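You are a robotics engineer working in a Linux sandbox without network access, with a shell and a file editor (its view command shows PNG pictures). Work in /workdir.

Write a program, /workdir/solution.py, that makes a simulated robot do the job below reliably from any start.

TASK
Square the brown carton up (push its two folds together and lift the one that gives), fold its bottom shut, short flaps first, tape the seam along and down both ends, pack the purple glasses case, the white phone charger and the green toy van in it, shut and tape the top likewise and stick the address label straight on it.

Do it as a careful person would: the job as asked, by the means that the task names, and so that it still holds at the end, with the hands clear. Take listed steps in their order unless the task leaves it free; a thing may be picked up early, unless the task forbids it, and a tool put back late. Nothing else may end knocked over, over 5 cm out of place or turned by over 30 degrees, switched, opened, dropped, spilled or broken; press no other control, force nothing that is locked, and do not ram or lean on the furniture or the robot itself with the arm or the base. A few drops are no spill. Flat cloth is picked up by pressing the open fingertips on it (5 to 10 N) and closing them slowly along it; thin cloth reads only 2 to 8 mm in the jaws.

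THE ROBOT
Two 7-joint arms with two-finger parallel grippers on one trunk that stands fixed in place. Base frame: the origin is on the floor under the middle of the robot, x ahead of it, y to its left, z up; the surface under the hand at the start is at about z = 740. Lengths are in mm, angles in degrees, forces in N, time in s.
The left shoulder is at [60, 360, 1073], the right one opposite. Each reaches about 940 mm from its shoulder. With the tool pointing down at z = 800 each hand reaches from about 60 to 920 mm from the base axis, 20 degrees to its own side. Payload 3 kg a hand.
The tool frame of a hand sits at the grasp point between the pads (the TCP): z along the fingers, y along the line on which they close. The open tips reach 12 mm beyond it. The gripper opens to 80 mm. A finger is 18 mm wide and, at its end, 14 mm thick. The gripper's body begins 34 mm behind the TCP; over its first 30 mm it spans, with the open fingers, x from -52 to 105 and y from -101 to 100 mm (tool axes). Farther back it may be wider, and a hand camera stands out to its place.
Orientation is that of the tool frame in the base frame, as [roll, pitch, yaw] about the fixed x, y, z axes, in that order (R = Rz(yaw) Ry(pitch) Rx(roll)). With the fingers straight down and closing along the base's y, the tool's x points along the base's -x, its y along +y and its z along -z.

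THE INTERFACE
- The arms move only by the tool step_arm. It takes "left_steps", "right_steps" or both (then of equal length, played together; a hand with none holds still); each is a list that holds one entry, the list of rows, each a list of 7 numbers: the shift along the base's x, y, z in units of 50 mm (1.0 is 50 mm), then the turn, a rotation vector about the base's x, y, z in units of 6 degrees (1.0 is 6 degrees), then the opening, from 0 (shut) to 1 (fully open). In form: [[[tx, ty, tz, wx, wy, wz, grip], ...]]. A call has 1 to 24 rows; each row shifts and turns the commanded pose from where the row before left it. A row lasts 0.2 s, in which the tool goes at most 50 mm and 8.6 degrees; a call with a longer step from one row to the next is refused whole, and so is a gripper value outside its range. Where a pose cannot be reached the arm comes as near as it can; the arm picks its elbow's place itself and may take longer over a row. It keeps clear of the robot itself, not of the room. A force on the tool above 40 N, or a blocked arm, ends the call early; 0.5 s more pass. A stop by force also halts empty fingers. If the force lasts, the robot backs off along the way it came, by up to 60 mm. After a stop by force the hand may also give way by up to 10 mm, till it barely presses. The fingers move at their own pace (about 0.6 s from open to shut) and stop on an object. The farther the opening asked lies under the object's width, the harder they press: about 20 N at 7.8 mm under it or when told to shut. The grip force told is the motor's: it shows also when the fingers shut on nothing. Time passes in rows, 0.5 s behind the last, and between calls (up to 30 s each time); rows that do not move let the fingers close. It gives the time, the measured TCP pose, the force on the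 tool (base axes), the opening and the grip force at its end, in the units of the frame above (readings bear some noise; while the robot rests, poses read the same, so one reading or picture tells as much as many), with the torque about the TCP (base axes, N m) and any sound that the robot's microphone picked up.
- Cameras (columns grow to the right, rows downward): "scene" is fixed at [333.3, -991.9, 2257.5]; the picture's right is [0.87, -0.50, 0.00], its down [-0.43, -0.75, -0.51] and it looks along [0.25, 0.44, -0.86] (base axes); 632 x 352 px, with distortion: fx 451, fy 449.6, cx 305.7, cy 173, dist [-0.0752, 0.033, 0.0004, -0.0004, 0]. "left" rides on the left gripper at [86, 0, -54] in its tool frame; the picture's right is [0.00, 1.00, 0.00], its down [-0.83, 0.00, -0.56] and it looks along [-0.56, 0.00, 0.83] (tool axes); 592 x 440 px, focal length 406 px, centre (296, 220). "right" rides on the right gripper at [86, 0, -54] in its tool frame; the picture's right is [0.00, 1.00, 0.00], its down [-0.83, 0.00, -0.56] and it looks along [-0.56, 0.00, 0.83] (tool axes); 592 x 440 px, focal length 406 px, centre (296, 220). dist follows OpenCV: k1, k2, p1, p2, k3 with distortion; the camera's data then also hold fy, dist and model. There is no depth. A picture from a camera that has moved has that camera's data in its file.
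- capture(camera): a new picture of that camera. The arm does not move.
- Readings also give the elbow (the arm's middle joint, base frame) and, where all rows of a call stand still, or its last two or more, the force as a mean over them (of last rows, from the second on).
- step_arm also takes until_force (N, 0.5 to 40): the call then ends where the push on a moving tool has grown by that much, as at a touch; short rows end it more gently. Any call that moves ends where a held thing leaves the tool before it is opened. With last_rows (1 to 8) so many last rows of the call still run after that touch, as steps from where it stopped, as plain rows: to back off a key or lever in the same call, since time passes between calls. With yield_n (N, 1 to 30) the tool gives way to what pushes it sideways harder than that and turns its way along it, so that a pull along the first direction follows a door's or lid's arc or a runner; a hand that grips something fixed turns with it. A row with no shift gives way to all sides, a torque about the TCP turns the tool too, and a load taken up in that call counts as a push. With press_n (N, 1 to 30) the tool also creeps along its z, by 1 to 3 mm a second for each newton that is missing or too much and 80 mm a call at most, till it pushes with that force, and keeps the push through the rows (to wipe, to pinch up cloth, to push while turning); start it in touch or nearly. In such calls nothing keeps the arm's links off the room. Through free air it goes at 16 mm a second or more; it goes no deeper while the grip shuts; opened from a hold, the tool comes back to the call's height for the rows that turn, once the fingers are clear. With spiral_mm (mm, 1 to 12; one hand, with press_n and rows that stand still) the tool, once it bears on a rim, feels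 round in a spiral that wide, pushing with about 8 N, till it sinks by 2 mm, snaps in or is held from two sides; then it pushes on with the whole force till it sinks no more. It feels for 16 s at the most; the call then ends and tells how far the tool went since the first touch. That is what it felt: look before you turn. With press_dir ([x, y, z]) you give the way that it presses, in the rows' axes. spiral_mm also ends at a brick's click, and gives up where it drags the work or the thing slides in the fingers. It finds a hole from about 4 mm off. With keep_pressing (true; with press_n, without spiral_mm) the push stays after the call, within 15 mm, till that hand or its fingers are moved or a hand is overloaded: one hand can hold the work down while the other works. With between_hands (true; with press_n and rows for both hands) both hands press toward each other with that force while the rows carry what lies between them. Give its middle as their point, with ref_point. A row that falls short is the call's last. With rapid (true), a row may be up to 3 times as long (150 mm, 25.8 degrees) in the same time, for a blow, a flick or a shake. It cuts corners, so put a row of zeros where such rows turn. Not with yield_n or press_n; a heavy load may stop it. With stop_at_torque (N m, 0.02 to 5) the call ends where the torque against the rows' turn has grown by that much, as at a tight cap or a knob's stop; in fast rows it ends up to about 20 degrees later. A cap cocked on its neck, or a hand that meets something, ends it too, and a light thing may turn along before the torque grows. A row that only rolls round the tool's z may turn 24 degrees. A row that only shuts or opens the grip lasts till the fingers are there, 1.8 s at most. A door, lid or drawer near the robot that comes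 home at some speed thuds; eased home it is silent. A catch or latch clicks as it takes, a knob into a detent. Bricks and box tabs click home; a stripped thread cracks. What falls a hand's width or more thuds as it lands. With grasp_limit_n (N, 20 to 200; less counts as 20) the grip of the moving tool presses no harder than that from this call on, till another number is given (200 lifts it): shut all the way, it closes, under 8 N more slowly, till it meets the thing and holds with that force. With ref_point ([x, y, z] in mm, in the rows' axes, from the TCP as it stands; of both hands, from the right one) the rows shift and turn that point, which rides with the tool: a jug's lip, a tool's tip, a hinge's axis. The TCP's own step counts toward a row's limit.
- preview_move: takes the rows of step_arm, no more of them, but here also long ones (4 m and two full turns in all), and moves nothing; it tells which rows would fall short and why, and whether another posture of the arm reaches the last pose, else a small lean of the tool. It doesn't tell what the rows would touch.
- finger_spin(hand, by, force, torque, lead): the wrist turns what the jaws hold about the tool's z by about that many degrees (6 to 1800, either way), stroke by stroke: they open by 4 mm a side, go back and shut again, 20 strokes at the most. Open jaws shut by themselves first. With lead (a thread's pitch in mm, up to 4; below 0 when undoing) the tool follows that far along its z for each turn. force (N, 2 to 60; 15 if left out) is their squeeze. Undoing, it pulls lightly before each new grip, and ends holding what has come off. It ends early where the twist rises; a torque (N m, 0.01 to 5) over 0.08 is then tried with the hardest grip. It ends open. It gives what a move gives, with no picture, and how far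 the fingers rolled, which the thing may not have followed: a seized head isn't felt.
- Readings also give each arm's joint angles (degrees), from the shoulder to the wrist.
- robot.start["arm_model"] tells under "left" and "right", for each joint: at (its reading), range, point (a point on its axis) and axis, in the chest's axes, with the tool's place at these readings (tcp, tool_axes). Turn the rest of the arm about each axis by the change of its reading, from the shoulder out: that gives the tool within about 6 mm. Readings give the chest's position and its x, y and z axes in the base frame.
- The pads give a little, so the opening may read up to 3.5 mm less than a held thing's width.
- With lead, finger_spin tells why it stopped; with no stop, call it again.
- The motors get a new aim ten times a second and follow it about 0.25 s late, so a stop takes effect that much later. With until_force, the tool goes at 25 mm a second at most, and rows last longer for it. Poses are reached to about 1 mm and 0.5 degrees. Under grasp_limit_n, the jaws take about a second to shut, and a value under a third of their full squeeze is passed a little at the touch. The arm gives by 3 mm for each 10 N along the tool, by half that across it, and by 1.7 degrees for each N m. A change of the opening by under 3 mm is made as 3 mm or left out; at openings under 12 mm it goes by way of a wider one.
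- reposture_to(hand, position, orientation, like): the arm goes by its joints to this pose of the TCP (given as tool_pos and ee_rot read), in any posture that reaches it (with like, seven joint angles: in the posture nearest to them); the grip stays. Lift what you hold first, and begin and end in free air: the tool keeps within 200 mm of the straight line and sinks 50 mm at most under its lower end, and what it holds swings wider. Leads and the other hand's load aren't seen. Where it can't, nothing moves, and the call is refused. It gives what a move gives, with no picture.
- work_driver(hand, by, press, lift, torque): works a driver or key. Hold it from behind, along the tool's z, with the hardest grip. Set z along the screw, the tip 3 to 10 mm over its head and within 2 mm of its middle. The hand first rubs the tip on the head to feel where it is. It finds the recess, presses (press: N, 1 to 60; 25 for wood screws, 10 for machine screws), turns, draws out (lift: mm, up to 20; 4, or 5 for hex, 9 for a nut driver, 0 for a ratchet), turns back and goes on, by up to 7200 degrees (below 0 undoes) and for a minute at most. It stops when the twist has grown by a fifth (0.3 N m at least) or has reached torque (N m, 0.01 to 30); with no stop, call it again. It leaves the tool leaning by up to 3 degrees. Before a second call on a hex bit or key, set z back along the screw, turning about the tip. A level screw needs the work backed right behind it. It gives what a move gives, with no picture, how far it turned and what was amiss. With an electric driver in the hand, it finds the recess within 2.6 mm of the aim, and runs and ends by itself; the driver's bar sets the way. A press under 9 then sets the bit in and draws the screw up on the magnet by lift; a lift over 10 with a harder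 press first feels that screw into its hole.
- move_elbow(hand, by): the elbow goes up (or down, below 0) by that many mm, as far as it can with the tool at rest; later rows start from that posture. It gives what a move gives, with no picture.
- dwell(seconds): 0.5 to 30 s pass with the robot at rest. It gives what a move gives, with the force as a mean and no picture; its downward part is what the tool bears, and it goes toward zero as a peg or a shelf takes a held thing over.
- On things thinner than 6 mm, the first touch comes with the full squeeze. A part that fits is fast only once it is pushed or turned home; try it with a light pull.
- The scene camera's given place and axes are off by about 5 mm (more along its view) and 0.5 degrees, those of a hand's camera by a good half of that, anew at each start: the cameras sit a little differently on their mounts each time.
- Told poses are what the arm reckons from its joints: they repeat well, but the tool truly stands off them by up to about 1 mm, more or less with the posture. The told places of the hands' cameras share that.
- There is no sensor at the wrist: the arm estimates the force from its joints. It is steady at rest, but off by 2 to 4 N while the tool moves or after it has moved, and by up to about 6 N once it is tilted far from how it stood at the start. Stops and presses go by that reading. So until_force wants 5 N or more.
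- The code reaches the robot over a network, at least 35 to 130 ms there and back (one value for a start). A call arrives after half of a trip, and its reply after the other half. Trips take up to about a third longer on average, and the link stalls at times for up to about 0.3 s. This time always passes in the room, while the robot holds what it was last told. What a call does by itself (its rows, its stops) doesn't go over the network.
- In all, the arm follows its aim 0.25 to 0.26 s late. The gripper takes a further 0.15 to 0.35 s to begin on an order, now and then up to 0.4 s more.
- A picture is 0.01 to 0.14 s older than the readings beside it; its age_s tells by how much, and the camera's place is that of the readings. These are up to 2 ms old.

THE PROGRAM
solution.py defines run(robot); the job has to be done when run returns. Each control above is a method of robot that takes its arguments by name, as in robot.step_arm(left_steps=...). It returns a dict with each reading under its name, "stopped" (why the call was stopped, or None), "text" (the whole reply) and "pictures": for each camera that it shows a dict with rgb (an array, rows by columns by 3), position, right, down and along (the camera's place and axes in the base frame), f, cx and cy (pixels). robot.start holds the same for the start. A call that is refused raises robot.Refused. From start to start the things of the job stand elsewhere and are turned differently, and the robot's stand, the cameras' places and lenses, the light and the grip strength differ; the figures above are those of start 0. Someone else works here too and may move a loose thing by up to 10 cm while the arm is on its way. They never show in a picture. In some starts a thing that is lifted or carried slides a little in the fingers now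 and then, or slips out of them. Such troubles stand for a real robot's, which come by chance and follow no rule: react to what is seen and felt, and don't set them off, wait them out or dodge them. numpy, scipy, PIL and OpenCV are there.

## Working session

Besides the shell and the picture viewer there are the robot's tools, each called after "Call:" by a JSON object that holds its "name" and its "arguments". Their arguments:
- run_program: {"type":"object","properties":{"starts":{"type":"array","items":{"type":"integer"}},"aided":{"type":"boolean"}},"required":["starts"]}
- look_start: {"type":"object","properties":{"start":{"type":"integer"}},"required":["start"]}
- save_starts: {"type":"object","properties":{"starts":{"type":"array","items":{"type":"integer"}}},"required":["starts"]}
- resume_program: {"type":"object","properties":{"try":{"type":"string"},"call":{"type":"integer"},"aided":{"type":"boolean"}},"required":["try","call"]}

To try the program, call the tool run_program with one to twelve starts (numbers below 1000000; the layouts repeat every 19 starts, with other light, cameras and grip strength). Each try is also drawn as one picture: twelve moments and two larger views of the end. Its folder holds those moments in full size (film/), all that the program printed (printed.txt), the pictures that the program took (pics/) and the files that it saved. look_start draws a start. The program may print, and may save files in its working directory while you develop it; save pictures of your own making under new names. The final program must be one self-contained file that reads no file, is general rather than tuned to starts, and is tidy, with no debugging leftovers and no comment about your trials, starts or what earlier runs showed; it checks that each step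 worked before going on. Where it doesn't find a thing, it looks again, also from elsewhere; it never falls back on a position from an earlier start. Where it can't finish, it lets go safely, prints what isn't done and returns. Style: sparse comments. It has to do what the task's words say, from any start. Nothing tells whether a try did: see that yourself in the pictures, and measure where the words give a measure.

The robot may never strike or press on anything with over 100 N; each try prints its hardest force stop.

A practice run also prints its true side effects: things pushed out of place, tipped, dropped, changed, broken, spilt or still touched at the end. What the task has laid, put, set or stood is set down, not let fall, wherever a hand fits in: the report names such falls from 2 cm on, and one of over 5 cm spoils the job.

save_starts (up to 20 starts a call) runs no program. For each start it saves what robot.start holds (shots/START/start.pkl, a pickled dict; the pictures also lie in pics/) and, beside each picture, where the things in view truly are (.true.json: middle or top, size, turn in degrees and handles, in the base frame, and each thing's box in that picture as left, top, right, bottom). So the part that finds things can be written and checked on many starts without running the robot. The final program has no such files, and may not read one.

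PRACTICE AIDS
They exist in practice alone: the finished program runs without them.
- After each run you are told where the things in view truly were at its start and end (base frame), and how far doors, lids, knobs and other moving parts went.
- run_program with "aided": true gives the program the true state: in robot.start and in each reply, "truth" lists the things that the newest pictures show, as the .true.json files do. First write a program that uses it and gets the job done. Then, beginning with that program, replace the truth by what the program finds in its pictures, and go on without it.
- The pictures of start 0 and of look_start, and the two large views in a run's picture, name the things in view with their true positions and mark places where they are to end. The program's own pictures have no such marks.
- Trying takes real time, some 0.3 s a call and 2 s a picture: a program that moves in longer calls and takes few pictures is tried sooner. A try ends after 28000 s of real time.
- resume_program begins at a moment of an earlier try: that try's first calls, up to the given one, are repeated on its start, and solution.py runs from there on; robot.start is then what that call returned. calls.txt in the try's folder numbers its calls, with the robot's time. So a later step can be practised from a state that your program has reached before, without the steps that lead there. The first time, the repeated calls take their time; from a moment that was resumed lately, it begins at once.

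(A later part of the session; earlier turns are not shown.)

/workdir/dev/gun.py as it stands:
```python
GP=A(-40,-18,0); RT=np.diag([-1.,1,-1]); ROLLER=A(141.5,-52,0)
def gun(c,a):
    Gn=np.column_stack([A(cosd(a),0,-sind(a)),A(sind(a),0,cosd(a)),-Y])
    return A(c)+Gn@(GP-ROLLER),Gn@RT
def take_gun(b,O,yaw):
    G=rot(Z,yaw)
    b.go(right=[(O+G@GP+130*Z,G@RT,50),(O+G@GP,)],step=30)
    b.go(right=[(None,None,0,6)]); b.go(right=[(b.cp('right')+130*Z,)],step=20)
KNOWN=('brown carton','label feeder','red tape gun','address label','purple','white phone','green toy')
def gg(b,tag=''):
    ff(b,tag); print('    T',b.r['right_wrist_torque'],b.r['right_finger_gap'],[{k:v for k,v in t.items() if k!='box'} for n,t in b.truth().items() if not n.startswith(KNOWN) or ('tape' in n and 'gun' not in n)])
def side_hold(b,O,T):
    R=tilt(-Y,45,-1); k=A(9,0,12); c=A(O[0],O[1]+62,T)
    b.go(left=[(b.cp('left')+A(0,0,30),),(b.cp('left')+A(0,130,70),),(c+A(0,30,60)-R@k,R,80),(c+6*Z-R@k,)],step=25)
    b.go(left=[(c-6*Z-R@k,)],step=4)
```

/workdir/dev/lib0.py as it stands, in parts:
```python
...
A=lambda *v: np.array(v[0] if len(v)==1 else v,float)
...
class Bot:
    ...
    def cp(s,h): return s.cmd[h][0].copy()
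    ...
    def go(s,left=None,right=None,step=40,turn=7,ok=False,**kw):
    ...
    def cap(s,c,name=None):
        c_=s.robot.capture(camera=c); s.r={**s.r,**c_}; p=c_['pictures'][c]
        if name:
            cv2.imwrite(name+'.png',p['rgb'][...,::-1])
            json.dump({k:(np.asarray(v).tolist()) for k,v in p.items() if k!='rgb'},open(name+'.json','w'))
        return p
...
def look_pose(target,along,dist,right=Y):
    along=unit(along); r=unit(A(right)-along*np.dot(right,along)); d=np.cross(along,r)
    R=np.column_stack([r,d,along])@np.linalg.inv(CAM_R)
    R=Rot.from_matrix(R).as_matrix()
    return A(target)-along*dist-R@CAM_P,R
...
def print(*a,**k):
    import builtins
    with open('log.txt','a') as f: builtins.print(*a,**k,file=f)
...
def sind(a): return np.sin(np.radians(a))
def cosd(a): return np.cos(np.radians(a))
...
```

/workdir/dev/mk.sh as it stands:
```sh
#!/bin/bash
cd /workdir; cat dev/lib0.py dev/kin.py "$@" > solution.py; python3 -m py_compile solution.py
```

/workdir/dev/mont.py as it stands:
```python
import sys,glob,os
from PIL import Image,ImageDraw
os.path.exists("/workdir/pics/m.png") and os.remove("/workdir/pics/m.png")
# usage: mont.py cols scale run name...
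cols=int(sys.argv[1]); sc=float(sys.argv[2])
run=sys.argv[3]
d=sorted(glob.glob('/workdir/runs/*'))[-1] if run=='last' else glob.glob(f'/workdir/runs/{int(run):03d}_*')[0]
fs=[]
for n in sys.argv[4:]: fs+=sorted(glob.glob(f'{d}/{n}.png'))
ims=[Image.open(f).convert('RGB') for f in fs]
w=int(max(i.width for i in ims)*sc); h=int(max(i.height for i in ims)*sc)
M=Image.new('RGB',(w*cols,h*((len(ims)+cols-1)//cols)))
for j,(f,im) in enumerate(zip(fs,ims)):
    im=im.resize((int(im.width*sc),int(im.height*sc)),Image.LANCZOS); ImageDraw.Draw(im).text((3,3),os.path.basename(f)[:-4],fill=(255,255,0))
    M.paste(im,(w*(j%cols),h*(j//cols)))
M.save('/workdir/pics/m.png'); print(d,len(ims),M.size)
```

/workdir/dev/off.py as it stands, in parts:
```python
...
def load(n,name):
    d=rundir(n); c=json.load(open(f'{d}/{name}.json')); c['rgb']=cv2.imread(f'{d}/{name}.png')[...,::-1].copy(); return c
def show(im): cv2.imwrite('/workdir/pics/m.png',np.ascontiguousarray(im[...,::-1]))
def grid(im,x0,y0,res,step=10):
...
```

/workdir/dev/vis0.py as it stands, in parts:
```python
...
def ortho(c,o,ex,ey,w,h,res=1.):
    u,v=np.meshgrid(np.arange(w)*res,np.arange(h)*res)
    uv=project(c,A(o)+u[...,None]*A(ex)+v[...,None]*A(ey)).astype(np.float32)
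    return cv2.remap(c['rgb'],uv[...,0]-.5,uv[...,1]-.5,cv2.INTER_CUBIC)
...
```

View /workdir/pics/m0.png

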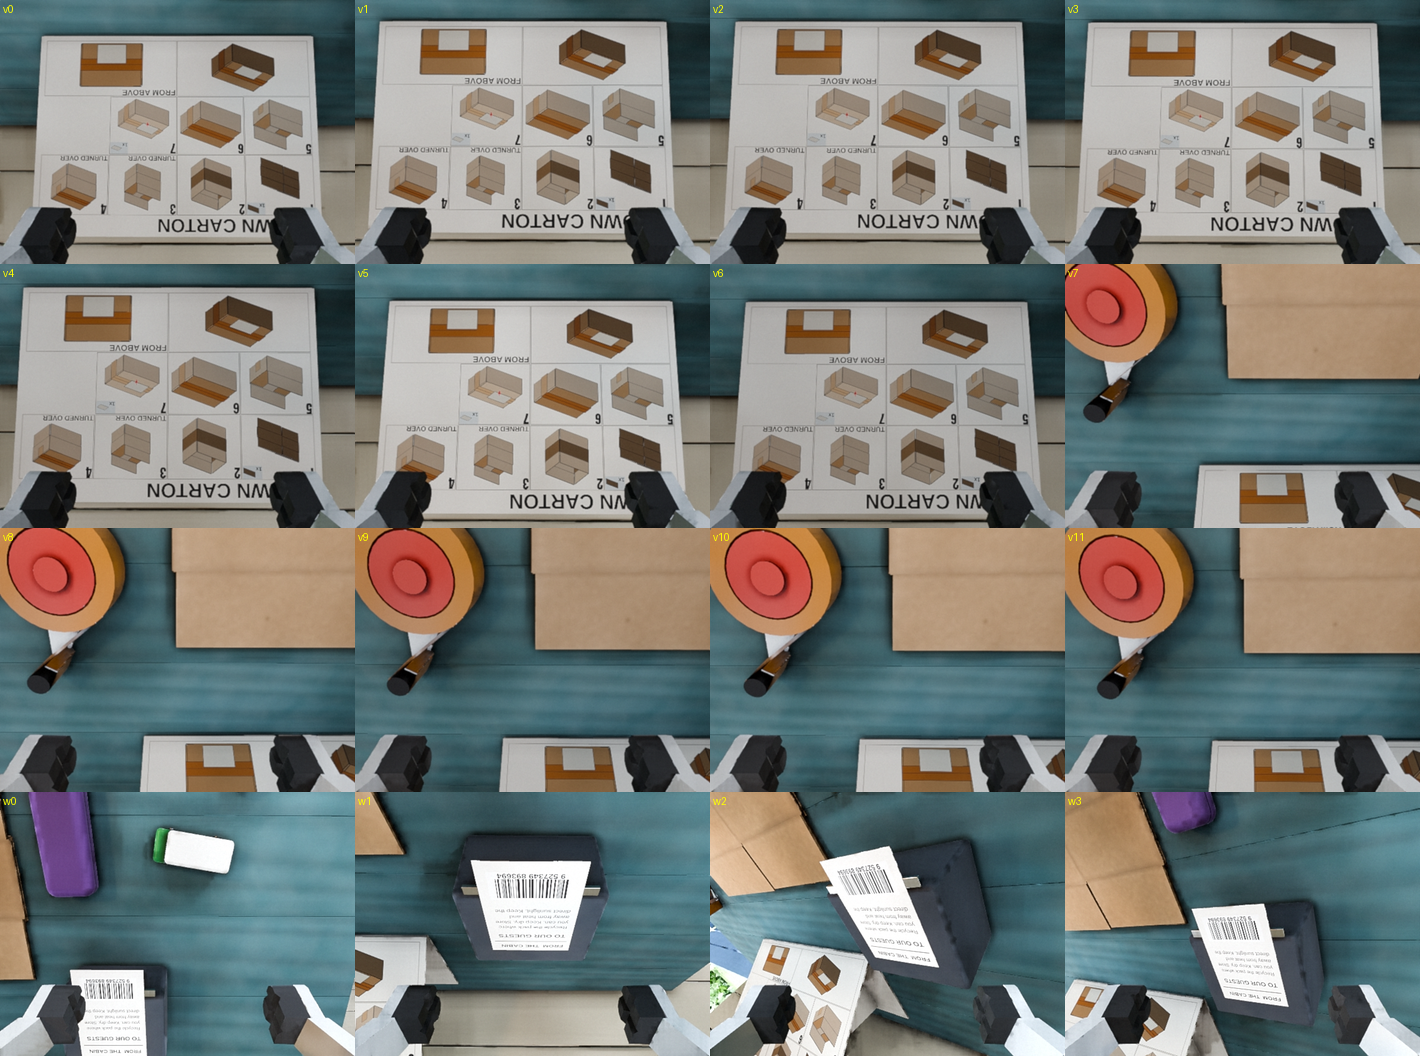

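```bash
cd /workdir; python3 dev/mont.py 3 0.8 022 'b*' 'c0'
```

```text
/workdir/runs/022_start9 6 (1515, 704)
```

View /workdir/pics/m.png

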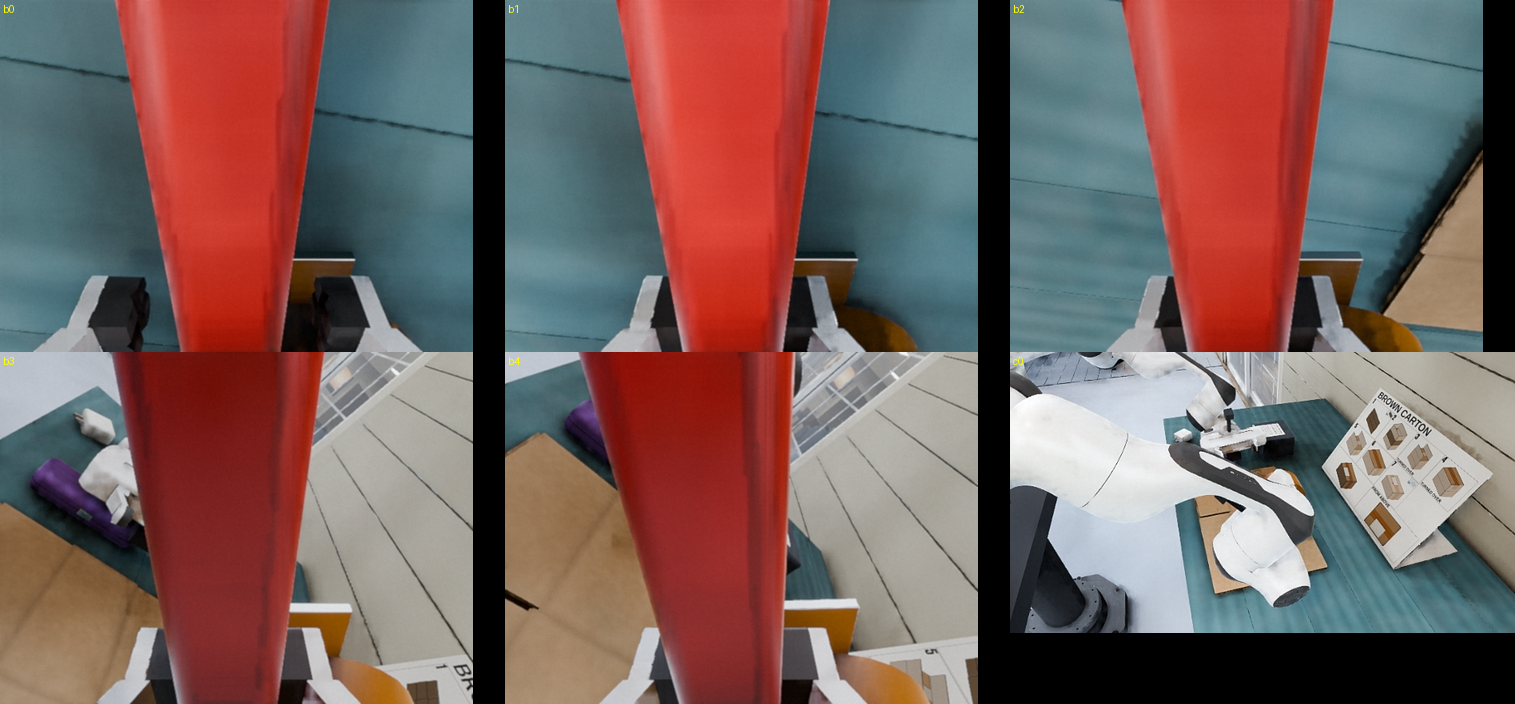

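```bash
cd /workdir; python3 dev/mont.py 3 0.85 023 'a0' 'a1' 'a2' 'a60' a75 a90; python3 - <<'E'
from PIL import Image
import glob
print(glob.glob('/workdir/runs/005_start9/*.png'))
E
```

```text
/workdir/runs/023_start9 6 (1509, 748)
['/workdir/runs/005_start9/r.png', '/workdir/runs/005_start9/v0.png', '/workdir/runs/005_start9/v1.png', '/workdir/runs/005_start9/v2.png', '/workdir/runs/005_start9/v3.png', '/workdir/runs/005_start9/film.png']
```

View /workdir/pics/m.png

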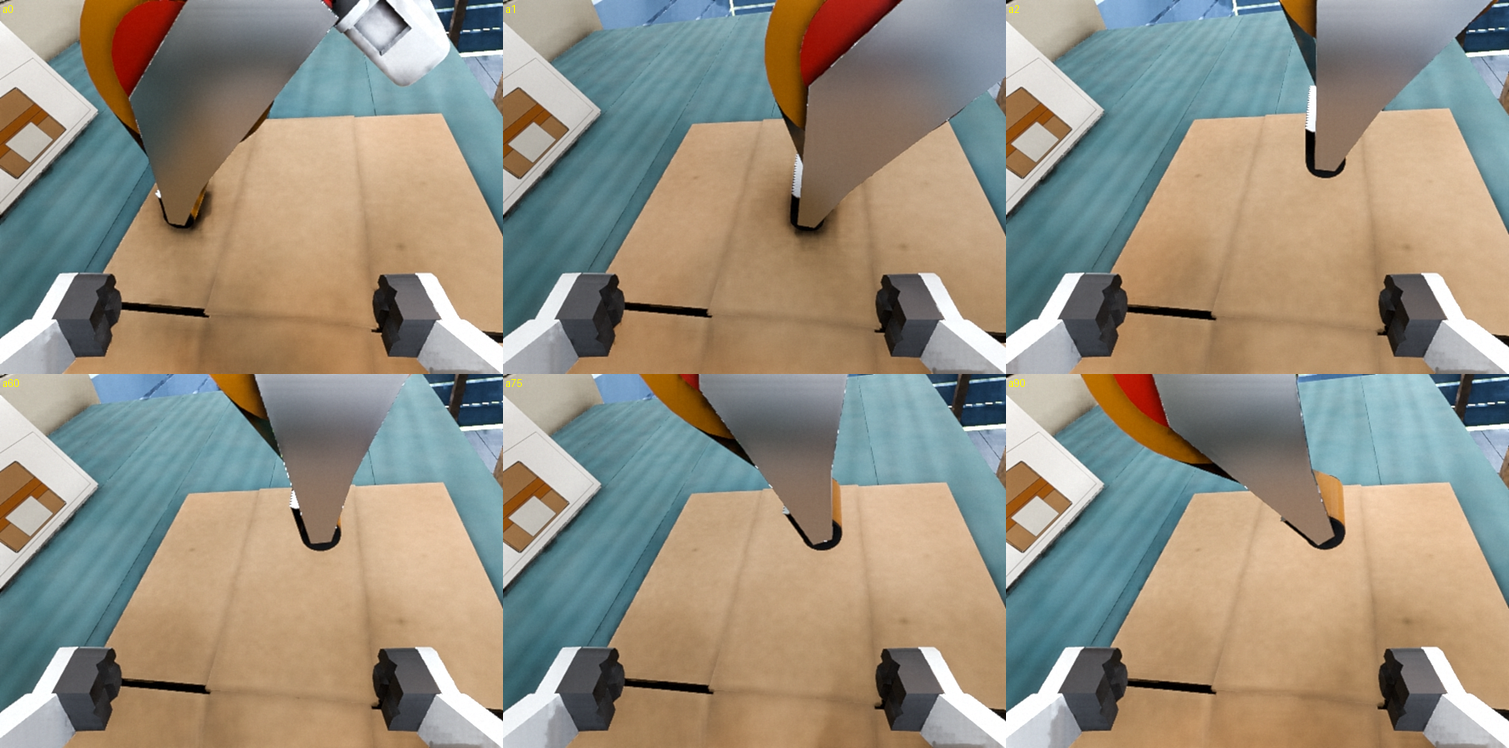

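```bash
cd /workdir; tail -32 runs/023_start9/solution.py; cat runs/023_start9/log.txt 2>/dev/null| cut -c1-200 | tail; cat dev/vis0.py; cat dev/off.py; cat dev/kin.py
```

```text
            free=np.ones(7)
            for _ in range(3):
                Jf=J*free; Ji=Jf.T@np.linalg.inv(Jf@Jf.T+1e-3*np.eye(6))
                dq=np.degrees(Ji@(e*min(1,.4/max(err,1e-9))))
                if center and i<it*.7:
                    u=(q-(s.lo+s.hi)/2)/((s.hi-s.lo)/2)
                    dq+=(np.eye(7)-Ji@Jf)@(-center*u**5*free)
                bad=((q+dq<s.lo)|(q+dq>s.hi))&(free>0)
                if not bad.any(): break
                free[bad]=0
            q=np.clip(q+dq,s.lo,s.hi)
        return q,err*300
    def margin(s,q): return np.minimum(q-s.lo,s.hi-q).min()
def run(robot):
    b=Bot(robot)
    gp=A(-40,-18,0); RT=np.diag([-1.,1,-1])
    def pose(c,a):
        Gn=np.column_stack([A(cosd(a),0,-sind(a)),A(sind(a),0,cosd(a)),-Y])
        return A(c)+Gn@(gp-A(141.5,-52,0)),Gn@RT
    def rep(t): print(t,b.pos('right'),b.force('right'),b.r['right_wrist_torque'],b.r['right_finger_gap'],front(b)[0],[n for n in b.truth() if 'tape' in n])
    b.go(left=[(b.cp('left')+100*Z,),look_pose((770,-330,780),(.3,-1,-.9),260,right=-X)])
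    b.go(right=[pose((820,-330,758),45),(None,None,None,2)]); rep(0); b.cap('left','a0')
    for x in (800,770,720):
        b.go(right=[pose((x,-330,758),45)],step=6); rep(x)
    b.cap('left','a1')
    for z in (790,820):
        b.go(right=[pose((720,-330,z),45)],step=6); rep(z)
    b.cap('left','a2')
    for a in (60,75,90):
        b.go(right=[pose((720,-330,820),a)],step=10,turn=3); rep(a); b.cap('left','a%d'%a)
    b.go(right=[pose((720,-330,850),90)],step=6); rep('up'); b.cap('left','a99')
    print([t for n,t in b.truth().items() if 'tape' in n])
800 [ 696.2 -329.9  911.1] [4.5 0.  4.1] [-0.01, -0.73, 0.2] 22.2 [ 684. -185.  746.] ['red tape gun']
770 [ 666.9 -329.5  910.8] [4.5 0.9 5.5] [-0.12, -0.59, 0.16] 22.2 [ 684. -185.  746.] ['red tape gun']
720 [ 616.4 -330.1  910.6] [ 5.4 -0.5  5.7] [-0.11, -0.75, 0.2] 22.2 [ 684. -185.  746.] ['red tape gun']
790 [ 615.  -329.9  939.3] [ 4.6 -0.1 -4.3] [-0.24, 0.58, 0.11] 22.1 [ 684. -185.  742.] ['red tape gun']
820 [ 615.5 -329.7  970.2] [ 5.  -0.1 -4.8] [-0.31, 0.58, 0.18] 22.1 [ 684. -185.  742.] ['red tape gun']
60 [ 658.  -329.9  992.2] [ 3.4 -0.3 -4.4] [-0.05, 0.64, 0.19] 22.1 [ 684. -185.  742.] ['red tape gun']
75 [ 706.4 -329.9 1001.7] [ 3.5  0.2 -4.6] [-0.42, 0.51, 0.13] 22.1 [ 684. -185.  742.] ['red tape gun']
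90 [ 753.5 -329.8  999.7] [ 3.8  1.2 -5.7] [-0.22, 0.29, 0.04] 22.1 [ 684. -185.  742.] ['red tape gun']
up [ 753.2 -330.  1028.9] [ 3.9  0.7 -5.5] [-0.08, 0.45, 0.28] 22.1 [ 684. -185.  742.] ['red tape gun']
[{'name': 'red tape gun', 'centre': [770.0, -331.0, 989.0], 'size': [307.0, 125.0, 58.0], 'yaw': -180.0, 'tilt': 90, 'foot_top_z': [834.0, 1144.0], 'handles': [[755.0, -331.0, 1083.0]]}]
def project(c,P):
    D=np.asarray(P,float)-A(c['position']); x=D@A(c['right']); y=D@A(c['down']); z=D@A(c['along'])
    z=np.where(z<1,1e-3,z); x,y=x/z,y/z
    if 'dist' in c:
        k1,k2,p1,p2,k3=c['dist']; r2=x*x+y*y; k=1+k1*r2+k2*r2**2+k3*r2**3
        x,y=x*k+2*p1*x*y+p2*(r2+2*x*x),y*k+p1*(r2+2*y*y)+2*p2*x*y
    return np.stack([c['cx']+c['f']*x,c['cy']+c.get('fy',c['f'])*y],-1)
def ortho(c,o,ex,ey,w,h,res=1.):
    u,v=np.meshgrid(np.arange(w)*res,np.arange(h)*res)
    uv=project(c,A(o)+u[...,None]*A(ex)+v[...,None]*A(ey)).astype(np.float32)
    return cv2.remap(c['rgb'],uv[...,0]-.5,uv[...,1]-.5,cv2.INTER_CUBIC)
def ray(c,u,v):
    return unit(A(c['along'])+A(c['right'])*(u-c['cx'])/c['f']+A(c['down'])*(v-c['cy'])/c.get('fy',c['f']))
def hit(c,u,v,z):
    d=ray(c,u,v); o=A(c['position']); return o+d*(z-o[2])/d[2]
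def tri(obs):
    M=np.zeros((3,3)); b=np.zeros(3)
    for c,u,v in obs:
        d=ray(c,u,v); Pm=np.eye(3)-np.outer(d,d); M+=Pm; b+=Pm@A(c['position'])
    return np.linalg.solve(M,b)
import pickle,sys
exec(open('/workdir/dev/lib0.py').read()); exec(open('/workdir/dev/kin.py').read())
S=pickle.load(open('/workdir/shots/9/start.pkl','rb'))
ARM={h:Arm(S,h) for h in('left','right')}
def best(h,p,R,n=12,seed=0):
    a=ARM[h]; rng=np.random.default_rng(seed); out=[]
    for i in range(n):
        q0=a.at if i==0 else np.clip(a.at+rng.normal(0,1,7)*A(40,30,40,30,70,50,80),a.lo,a.hi)
        q,e=a.ik(A(p),R,q0,center=20)
        if e<2: out.append((a.margin(q),q))
    return sorted(out,key=lambda x:-x[0])
exec(open('/workdir/dev/vis0.py').read())
import glob
def rundir(n): return sorted(glob.glob('/workdir/runs/*'))[-1] if n=='last' else glob.glob(f'/workdir/runs/{n:03d}_*')[0]
def load(n,name):
    d=rundir(n); c=json.load(open(f'{d}/{name}.json')); c['rgb']=cv2.imread(f'{d}/{name}.png')[...,::-1].copy(); return c
def show(im): cv2.imwrite('/workdir/pics/m.png',np.ascontiguousarray(im[...,::-1]))
def grid(im,x0,y0,res,step=10):
    im=im.copy()
    for x in range(int(np.ceil(x0/step))*step,int(x0+im.shape[1]*res),step):
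        u=int((x-x0)/res); cv2.line(im,(u,0),(u,8),(255,255,0),1)
        if x%(2*step)==0: cv2.putText(im,str(x),(u-10,20),0,.35,(255,255,0),1)
        for y in range(int(np.ceil(y0/step))*step,int(y0+im.shape[0]*res),step): cv2.circle(im,(u,int((y-y0)/res)),1,(255,255,0),-1)
    for y in range(int(np.ceil(y0/step))*step,int(y0+im.shape[0]*res),step):
        if y%(2*step)==0: cv2.putText(im,str(y),(0,int((y-y0)/res)+4),0,.35,(255,255,0),1)
    return im
import builtins; print=builtins.print
def track(h,poses,q0=None,verbose=True,center=6):
    a=ARM[h]; q=a.at if q0 is None else A(q0); p,R=a.fk(q); out=[]
    for P,Q in poses:
        rv=Rot.from_matrix(Q@R.T).as_rotvec(); n=int(max(np.linalg.norm(P-p)/40,np.degrees(np.linalg.norm(rv))/8))+1
        for i in range(1,n+1):
            q,e=a.ik(p+(P-p)*i/n,Rot.from_rotvec(rv*i/n).as_matrix()@R,q,it=12,center=center)
        q,e=a.ik(A(P),Q,q,it=20)
        p,R=A(P),Q; out.append((q,e))
        if verbose: print(h[0],A(P),np.round(q).astype(int),'err %.0f margin %.0f'%(e,a.margin(q)))
    return out
class Arm:
    """Kinematics from robot.start['arm_model']."""
    def __init__(s,start,h):
        m=start['arm_model'][h]
        C=A(start['chest axes']).T; c=A(start['chest position'])
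        s.at=A(m['at']); s.lo,s.hi=A(m['range']).T
        s.pt=A(m['point'])@C.T+c; s.ax=np.array([unit(a) for a in A(m['axis'])@C.T])
        s.tcp=C@A(m['tcp'])+c; s.R0=Rot.from_matrix(C@A(m['tool_axes']).T).as_matrix()
    def fk(s,q,full=False):
        R=np.eye(3); t=np.zeros(3); P=[]; W=[]
        Rs=Rot.from_rotvec(s.ax*np.radians(q-s.at)[:,None]).as_matrix()
        for p,a,Ri in zip(s.pt,s.ax,Rs):
            P.append(R@p+t); W.append(R@a)
            t=t+R@(p-Ri@p); R=R@Ri
        p=R@s.tcp+t; R=R@s.R0
        return (p,R,np.array(P),np.array(W)) if full else (p,R)
    def ik(s,p,R,q0,it=60,center=0.0):
        q=A(q0).copy()
        for i in range(it):
            pp,RR,P,W=s.fk(q,True)
            e=np.r_[(p-pp)/300,Rot.from_matrix(R@RR.T).as_rotvec()]
            err=np.linalg.norm(e)
            if err<1e-3 and (center==0 or i>it//2): break
            J=np.vstack([np.cross(W,pp-P).T/300,W.T])
            free=np.ones(7)
            for _ in range(3):
                Jf=J*free; Ji=Jf.T@np.linalg.inv(Jf@Jf.T+1e-3*np.eye(6))
                dq=np.degrees(Ji@(e*min(1,.4/max(err,1e-9))))
                if center and i<it*.7:
                    u=(q-(s.lo+s.hi)/2)/((s.hi-s.lo)/2)
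                    dq+=(np.eye(7)-Ji@Jf)@(-center*u**5*free)
                bad=((q+dq<s.lo)|(q+dq>s.hi))&(free>0)
                if not bad.any(): break
                free[bad]=0
            q=np.clip(q+dq,s.lo,s.hi)
        return q,err*300
    def margin(s,q): return np.minimum(q-s.lo,s.hi-q).min()
```

```bash
cd /workdir; python3 - <<'E'
exec(open('dev/off.py').read())
ims=[]
for a,zz in ((60,0),(75,0),(90,0)):
    c=load(23,'a%d'%a)
    ex=A(cosd(a),0,-sind(a)); ey=A(sind(a),0,cosd(a))
    o=A(720,-330+27,820)
    im=ortho(c,o-130*ex-40*ey,ex,ey,480,540,1/3)
    ims.append(grid(im,-130,-40,1/3))
show(np.hstack(ims))
E
```

```text
(no output)
```

View /workdir/pics/m.png

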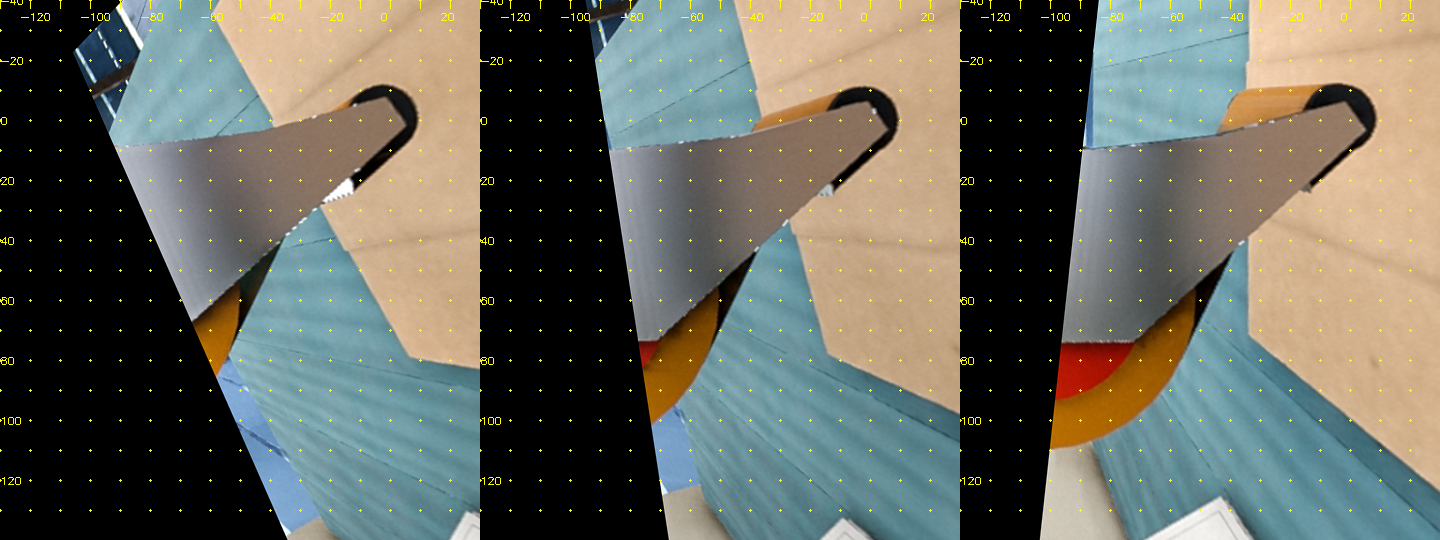

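```bash
cd /workdir; cat > dev/e2.py <<'E'
def run(robot):
    b=Bot(robot); C=A(640,-110,0); T=927.75; XF=C[0]+123.5+2; XN=C[0]-123.5+2
    def g(x,z,a): return gun((x,-110,z),a)
    try:
        b.go(right=[g(XN-7,T-5,17),g(XN-7,T-42,17)],step=6); gg(b,'down')
        for a in (35,45,50,55,60):
            d=max(12,27*cosd(112-a))-5
            b.go(right=[g(XN-d,T-42,a)],step=6,turn=3); gg(b,a)
        b.cap('scene','a3')
        b.go(right=[g(XN-12,T-48,60)],step=3); gg(b,'draw')
        b.go(right=[g(XN-50,T-48,60)],step=5); gg(b,'away')
        b.go(right=[g(XN-90,T-48,50)],step=5); gg(b,'away'); b.cap('scene','a4')
        b.go(left=[(b.cp('left')+A(0,40,60),),look_pose((XN,-110,T-20),(.55,-1,-.8),250,right=-X)]); b.cap('left','a5'); gg(b,'look')
    except Halt: pass
E
dev/mk.sh dev/gun.py dev/e2.py
```

```text
(no output)
```

Call:
{"name": "resume_program", "arguments": {"try": "033_start9", "call": 70, "aided": true}}

```text
start 9: the program ran to its end; ended at 227 s after 14 calls; force stops 0; side effects: post gun is still touched; picture: runs/034_start9/film.png
truly, at the start (base frame, mm): brown carton middle [735.0, -185.0, 742.0], turned -90.0 degrees; purple glasses case middle [675.0, 5.0, 758.0], turned 2.0 degrees; brown carton inside top [690.0, -185.0, 828.0], turned -90.0 degrees; white phone charger middle [598.0, 195.0, 754.0], turned 123.0 degrees; green toy van middle [699.0, 145.0, 759.0], turned -99.0 degrees; address label middle [875.0, 55.0, 815.0], turned -90.0 degrees; brown carton back bottom flap middle [641.0, -355.0, 752.0], turned to 0.0 degrees (shut 90.0, open 0.0); brown carton right bottom flap middle [645.0, -390.0, 745.0], turned to -0.0 degrees (shut 90.0, open 0.0); brown carton back wall middle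 [735.0, -355.0, 752.0], turned to 178.0 degrees (shut 90.0, open 0.0); brown carton right wall middle [735.0, -391.0, 745.0], turned to 2.0 degrees (shut 90.0, open 0.0); brown carton front bottom flap middle [641.0, -185.0, 742.0], turned to 0.0 degrees (shut 90.0, open 0.0); brown carton left bottom flap middle [645.0, -150.0, 749.0], turned to 0.0 degrees (shut 90.0, open 0.0); brown carton back top flap middle [829.0, -355.0, 752.0], turned to 0.0 degrees (shut 90.0, open 0.0); brown carton right top flap middle [825.0, -390.0, 745.0], turned to -0.0 degrees (shut 90.0, open 0.0); red tape gun middle [749.0, -596.0, 769.0], turned 10.0 degrees; brown carton left wall middle [735.0, -150.0, 749.0], turned to 2.0 degrees (shut 90.0, open 0.0)
truly, at the end (base frame, mm): brown carton middle [640.0, -189.0, 876.0], turned 0.0 degrees; purple glasses case middle [660.0, 270.0, 758.0], turned 2.0 degrees; brown carton inside top [640.0, -102.0, 921.0], turned 0.0 degrees; address label middle [875.0, 55.0, 815.0], turned -90.0 degrees; red tape gun middle [377.0, -112.0, 1021.0], turned 0.0 degrees; brown carton left wall middle [522.0, -102.0, 876.0], turned to 87.7 degrees (shut 90.0, open 0.0); brown carton left bottom flap middle [565.0, -104.0, 923.0], turned to 90.0 degrees (shut 90.0, open 0.0); brown carton back wall middle [647.0, -15.0, 876.0], turned to 92.3 degrees (shut 90.0, open 0.0); brown carton back bottom flap middle [647.0, -58.0, 927.0], turned to 90.3 degrees (shut 90.0, open 0.0); brown carton left top flap middle [521.0, -102.0, 787.0], turned to -1.2 degrees (shut 90.0, open 0.0); brown carton front bottom flap middle [640.0, -146.0, 927.0], turned to 90.2 degrees (shut 90.0, open 0.0); brown carton back top flap middle [647.0, -17.0, 783.0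], turned to 1.9 degrees (shut 90.0, open 0.0); brown carton right bottom flap middle [722.0, -101.0, 923.0], turned to 90.0 degrees (shut 90.0, open 0.0); brown carton front top flap middle [640.0, -188.0, 783.0], turned to 0.7 degrees (shut 90.0, open 0.0); brown carton right wall middle [765.0, -102.0, 876.0], turned to 87.7 degrees (shut 90.0, open 0.0); brown carton right top flap middle [765.0, -102.0, 787.0], turned to 0.9 degrees (shut 90.0, open 0.0)
truly, parts that move: brown carton back bottom flap turns from 90 (shut) to 0 (open) degrees: 0 at the start, 0 to 90.3 on the way, 90.3 at the end; brown carton right bottom flap turns from 90 (shut) to 0 (open) degrees: -0 at the start, -0 to 90 on the way, 90 at the end; brown carton back wall turns from 90 (shut) to 0 (open) degrees: 178 at the start, 92.3 to 178 on the way, 92.3 at the end; brown carton right wall turns from 90 (shut) to 0 (open) degrees: 2 at the start, 2 to 87.7 on the way, 87.7 at the end; brown carton front bottom flap turns from 90 (shut) to 0 (open) degrees: 0 at the start, 0 to 90.3 on the way, 90.2 at the end; brown carton left bottom flap turns from 90 (shut) to 0 (open) degrees: 0 at the start, 0 to 90 on the way, 90 at the end; brown carton back top flap turns from 90 (shut) to 0 (open) degrees: 0 at the start, 0 to 1.9 on the way, 1.9 at the end; brown carton right top flap turns from 90 (shut) to 0 (open) degrees: -0 at the start, -0 to 0.9 on the way, 0.9 at the end
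```

```bash
cd /workdir; dev/lg | cut -c1-200; python3 dev/mont.py 3 0.8 last 'a*'
```

```text
   note: ['heard: rip']
down t204.3 L [641 -45 943] [-1.2 -2.4 22.4] R [ 347 -110  971] [-2.7 -0.3 -3.5] bbf=90 fbf=90 ftf=2 lbf=90 rbf=90 W=87.7 f [ 642. -197.  876.] 0.0
    T [-0.33, 1.07, 0.16] 22.1 []
35 t206.9 L [641 -45 943] [-1.4 -1.7 22.5] R [ 382 -110 1018] [ 0.  -0.4 -4.2] bbf=90 fbf=90 ftf=2 lbf=90 rbf=90 W=87.7 f [ 642. -197.  876.] 0.0
    T [-0.19, 0.98, 0.04] 22.1 []
45 t208.8 L [641 -45 943] [-1.7 -1.8 22.6] R [ 407 -110 1038] [-0.7  0.4 -5.1] bbf=90 fbf=90 ftf=2 lbf=90 rbf=90 W=87.7 f [ 642. -197.  876.] 0.0
    T [-0.2, 0.97, -0.07] 22.1 []
   note: ['heard: snap']
50 t210.0 L [641 -45 943] [-1.3 -2.6 22.1] R [ 420 -110 1046] [-0.3 -0.3 -4.9] bbf=90 fbf=90 ftf=2 lbf=90 rbf=90 W=87.7 f [ 642. -197.  876.] 0.0
    T [-0.31, 0.79, 0.03] 22.1 []
55 t211.2 L [641 -45 943] [-1.5 -2.3 22.4] R [ 432 -110 1054] [-0.5 -2.1 -4.1] bbf=90 fbf=90 ftf=2 lbf=90 rbf=90 W=87.7 f [ 642. -197.  876.] 0.0
    T [-0.34, 1.11, -0.04] 22.1 []
60 t212.4 L [641 -45 943] [-1.4 -2.1 22.5] R [ 444 -110 1059] [-1.7 -0.2 -3.3] bbf=90 fbf=90 ftf=2 lbf=90 rbf=90 W=87.7 f [ 642. -197.  876.] 0.0
    T [-0.37, 1.15, -0.04] 22.1 []
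draw t213.8 L [641 -45 943] [-1.5 -2.  22.6] R [ 445 -110 1054] [-0.4  0.7 -4.8] bbf=90 fbf=90 ftf=2 lbf=90 rbf=90 W=87.7 f [ 642. -197.  876.] 0.0
    T [-0.22, 1.0, 0.01] 22.1 []
away t216.1 L [641 -45 943] [-1.7 -1.6 22.7] R [ 407 -111 1054] [ 4.6 -0.5 -5.6] bbf=90 fbf=90 ftf=2 lbf=90 rbf=90 W=87.7 f [ 642. -197.  876.] 0.0
    T [-0.09, 0.49, 0.37] 22.1 []
away t219.7 L [641 -45 943] [-0.5 -1.5 22.4] R [ 338 -111 1040] [ 4.3  0.8 -5.9] bbf=90 fbf=90 ftf=2 lbf=90 rbf=90 W=87.7 f [ 642. -197.  876.] 0.0
    T [-0.15, 0.68, 0.28] 22.1 []
look t226.5 L [458  28 952] [-1.6 -3.4 -2.3] R [ 339 -111 1040] [ 3.4  1.1 -5.6] bbf=90 btf=2 fbf=90 lbf=90 rbf=90 W=87.7 f [ 640. -189.  876.] 0.0
    T [-0.19, 0.59, 0.07] 22.1 []
/workdir/runs/034_start9 3 (1515, 352)
```

View /workdir/pics/m.png

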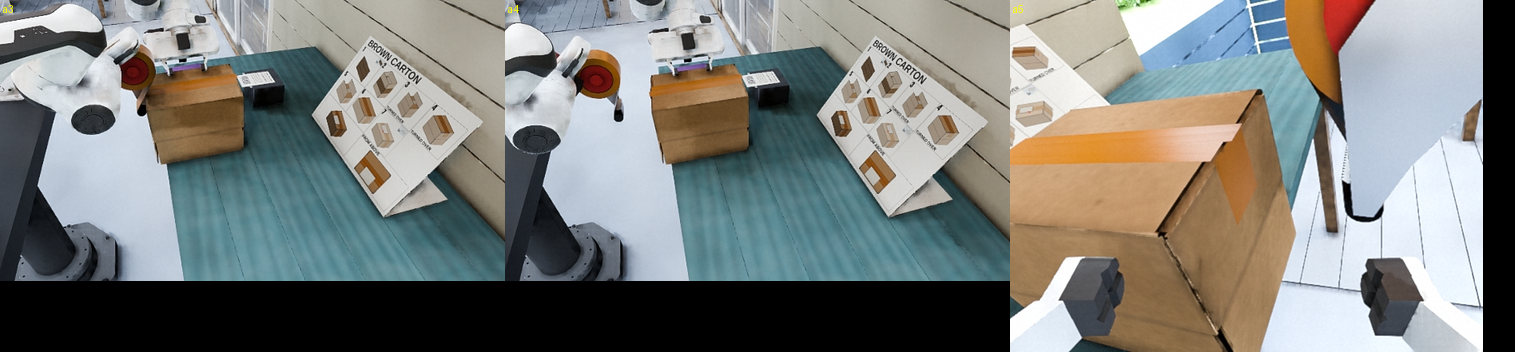

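```bash
cd /workdir
python3 - <<'E'
exec(open('dev/off.py').read())
c=load(34,'a5')
im=ortho(c,(520,0,950),-Y,-Z,660,480,1/3)
im=grid(im,0,-950,1/3)
im2=ortho(c,(780,0,927.7),-Y,-X,660,810,1/3)
show(np.hstack([cv2.resize(c['rgb'],(646,480)),im]))
E
```

```text
(no output)
```

View /workdir/pics/m.png

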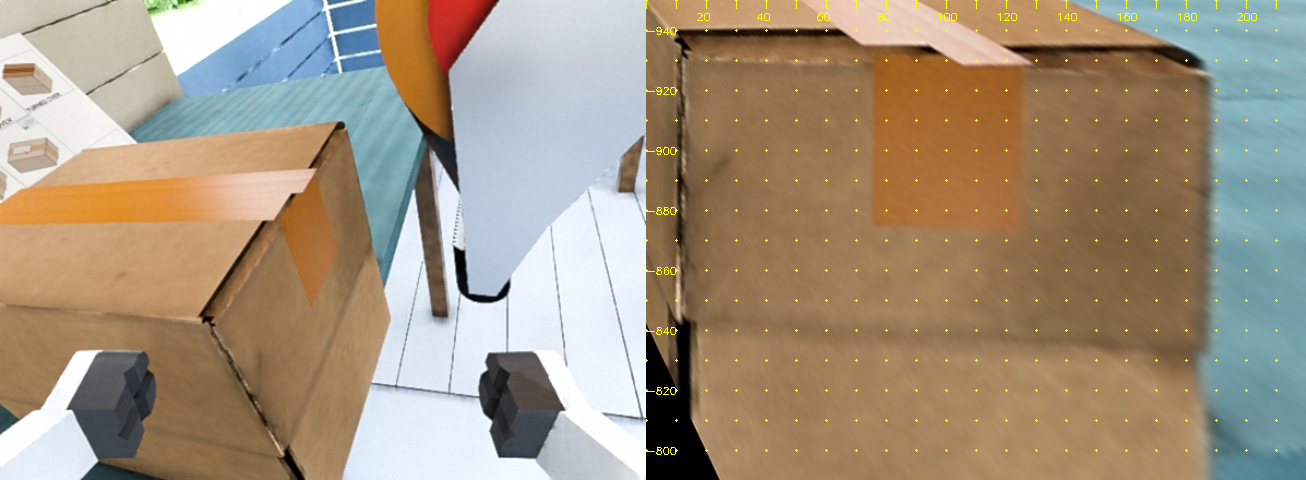

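```bash
cd /workdir; cat > dev/lay.py <<'E'
import json,numpy as np,glob,cv2,pickle
def things(n):
    T={}
    for f in glob.glob(f'/workdir/shots/{n}/pics/*.true.json'):
        for t in json.load(open(f))['things']: T.setdefault(t['name'],t)
    return T
def rect(c,s,yaw):
    a=np.radians(yaw); u=np.array([np.cos(a),np.sin(a)]); v=np.array([-u[1],u[0]])
    return np.array([np.array(c[:2])+i*s[0]/2*u+j*s[1]/2*v for i,j in((1,1),(1,-1),(-1,-1),(-1,1))])
if __name__=='__main__':
    M=np.full((4*330,5*290,3),255,np.uint8)
    for n in range(19):
        T=things(n); ox,oy=(n%5)*290,(n//5)*330
        P=lambda p:np.int32([[ox+(420-q[1])/4.6,oy+(1150-q[0])/2.3*.5+20] for q in p])
        c=T['brown carton']; a=np.radians(c['yaw']); u=np.array([np.cos(a),np.sin(a)])
        s=f"{n:2d} fold {np.array(c['centre'][:2])-120*u} yaw {c['yaw']} z {c['foot_top_z'][0]}".replace('  ',' ')
        cv2.polylines(M,[P(rect(np.array(c['centre'][:2])+85*u,(410,272),c['yaw']))],True,(0,100,160))
        for k,col in(('purple glasses case',(160,0,160)),('white phone charger',(90,90,90)),('green toy van',(0,160,0)),('address label',(255,0,0)),('red tape gun',(0,0,255))):
            if k in T:
                t=T[k]; s+=' | %s %d,%d,%d'%(k.split()[-1][:4],*t['centre'][:2],t['yaw'])
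                cv2.polylines(M,[P(rect(t['centre'],t['size'],t['yaw']))],True,col)
        cv2.polylines(M,[P(rect((640,-110),(247,177),0))],True,(200,200,200))
        cv2.putText(M,str(n),(ox+5,oy+15),0,.5,(0,0,0))
        print(s)
    cv2.imwrite('/workdir/pics/m.png',np.vstack([M[i*330:i*330+190] for i in range(4)]))
E
python3 -c "import numpy as np; np.set_printoptions(precision=0,suppress=True); exec(open('dev/lay.py').read())"
```

```text
 0 fold [ 751. -107.] yaw -98.0 z 740.0 | case 782,36,115 | char 649,32,61 | van 744,227,109 | labe 915,83,-87 | gun 768,-618,-8
 1 fold [ 732. -112.] yaw -80.0 z 740.0 | case 601,-3,-114 | char 724,218,82 | van 729,80,-132 | labe 860,94,-101Traceback (most recent call last):
  File "<string>", line 1, in <module>
    import numpy as np; np.set_printoptions(precision=0,suppress=True); exec(open('dev/lay.py').read())
                                                                        ~~~~^^^^^^^^^^^^^^^^^^^^^^^^^^^
  File "<string>", line 15, in <module>
KeyError: 'brown carton'
```

View /workdir/pics/m.png

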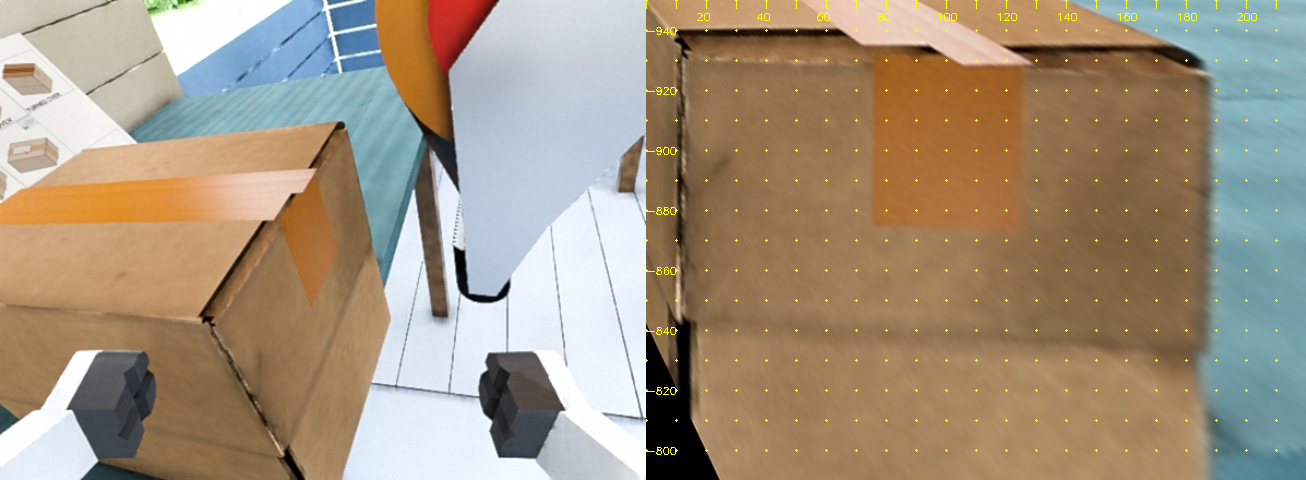

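```bash
cd /workdir; python3 - <<'E'
s=open('dev/lay.py').read()
s=s.replace("""    return T
""","""    if 'brown carton' not in T:
        t=T['brown carton left wall']; ax=np.array(t['axis']); yaw=np.degrees(np.arctan2(ax[0],-ax[1])); u=np.array([np.cos(np.radians(yaw)),np.sin(np.radians(yaw)),0])
        T['brown carton']=dict(centre=(np.array(t['pivot'])-50*u-8*np.array([0,0,1])).tolist(),yaw=round(yaw),foot_top_z=[t['pivot'][2]-10])
    return T
""",1)
open('dev/lay.py','w').write(s)
E
python3 -c "import numpy as np; np.set_printoptions(precision=0,suppress=True); exec(open('dev/lay.py').read())"
```

```text
 0 fold [ 751. -107.] yaw -98.0 z 740.0 | case 782,36,115 | char 649,32,61 | van 744,227,109 | labe 915,83,-87 | gun 768,-618,-8
 1 fold [ 732. -112.] yaw -80.0 z 740.0 | case 601,-3,-114 | char 724,218,82 | van 729,80,-132 | labe 860,94,-101
 2 fold [662. -69.] yaw -85 z 740.0 | case 773,156,-98 | char 628,61,-18 | van 662,226,-12 | labe 879,119,-81
 3 fold [735. -65.] yaw -90.0 z 740.0 | case 772,22,69 | char 627,19,-128 | van 809,180,50 | labe 875,55,-90
 4 fold [666. -94.] yaw -89.0 z 740.0 | case 645,13,10 | char 663,119,-102 | van 670,193,-166 | labe 815,106,-102
 5 fold [735. -65.] yaw -90 z 740.0 | case 750,209,165 | char 586,60,-84 | van 751,-32,0 | labe 875,55,-90
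 6 fold [ 735. -165.] yaw -90.0 z 740.0 | case 706,-63,-179 | char 687,76,103 | van 788,75,22 | labe 875,-45,-90
 7 fold [ 761. -101.] yaw -107 z 740.0 | case 629,53,166 | char 634,162,-127 | van 776,132,7 | labe 907,40,-121
 8 fold [790. -86.] yaw -110.0 z 740.0 | case 655,12,13 | char 642,143,14 | van 785,108,24 | labe 894,23,-81
 9 fold [735. -65.] yaw -90.0 z 740.0 | case 675,5,2 | char 598,195,123 | van 699,145,-99 | labe 875,55,-90 | gun 749,-596,10
10 fold [ 721. -108.] yaw -81.0 z 740.0 | case 644,-7,17 | char 675,161,162 | van 782,77,70 | labe 888,115,-76
11 fold [718. -10.] yaw -100 z 740.0 | case 647,77,-8 | char 618,172,-45 | van 703,211,-92 | labe 885,97,-96
12 fold [ 674. -100.] yaw -92.0 z 740.0 | case 660,-13,12 | char 681,91,157 | van 654,221,-148 | labe 864,43,-73
13 fold [778. -68.] yaw -111.0 z 740.0 | case 659,89,126 | char 743,290,-79 | van 632,232,-151 | labe 797,100,-96
14 fold [677.  1.] yaw -85.0 z 740.0 | case 726,109,-27 | char 753,244,-110 | van 836,256,99 | labe 952,202,-100
15 fold [ 735. -115.] yaw -90.0 z 740.0 | case 675,-45,2 | char 695,33,5 | van 696,146,132 | labe 875,5,-90
16 fold [ 640. -119.] yaw -64.0 z 740.0 | case 657,-10,-11 | char 638,228,46 | van 722,131,5 | labe 843,54,-120
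17 fold [ 735. -165.] yaw -90.0 z 740.0 | case 737,104,-166 | char 680,-72,-105 | van 781,-38,-8 | labe 875,-45,-90 | gun 749,-696,10
18 fold [ 681. -146.] yaw -80.0 z 740.0 | case 759,-33,22 | char 594,-55,34 | van 735,140,68 | labe 892,65,-90
```

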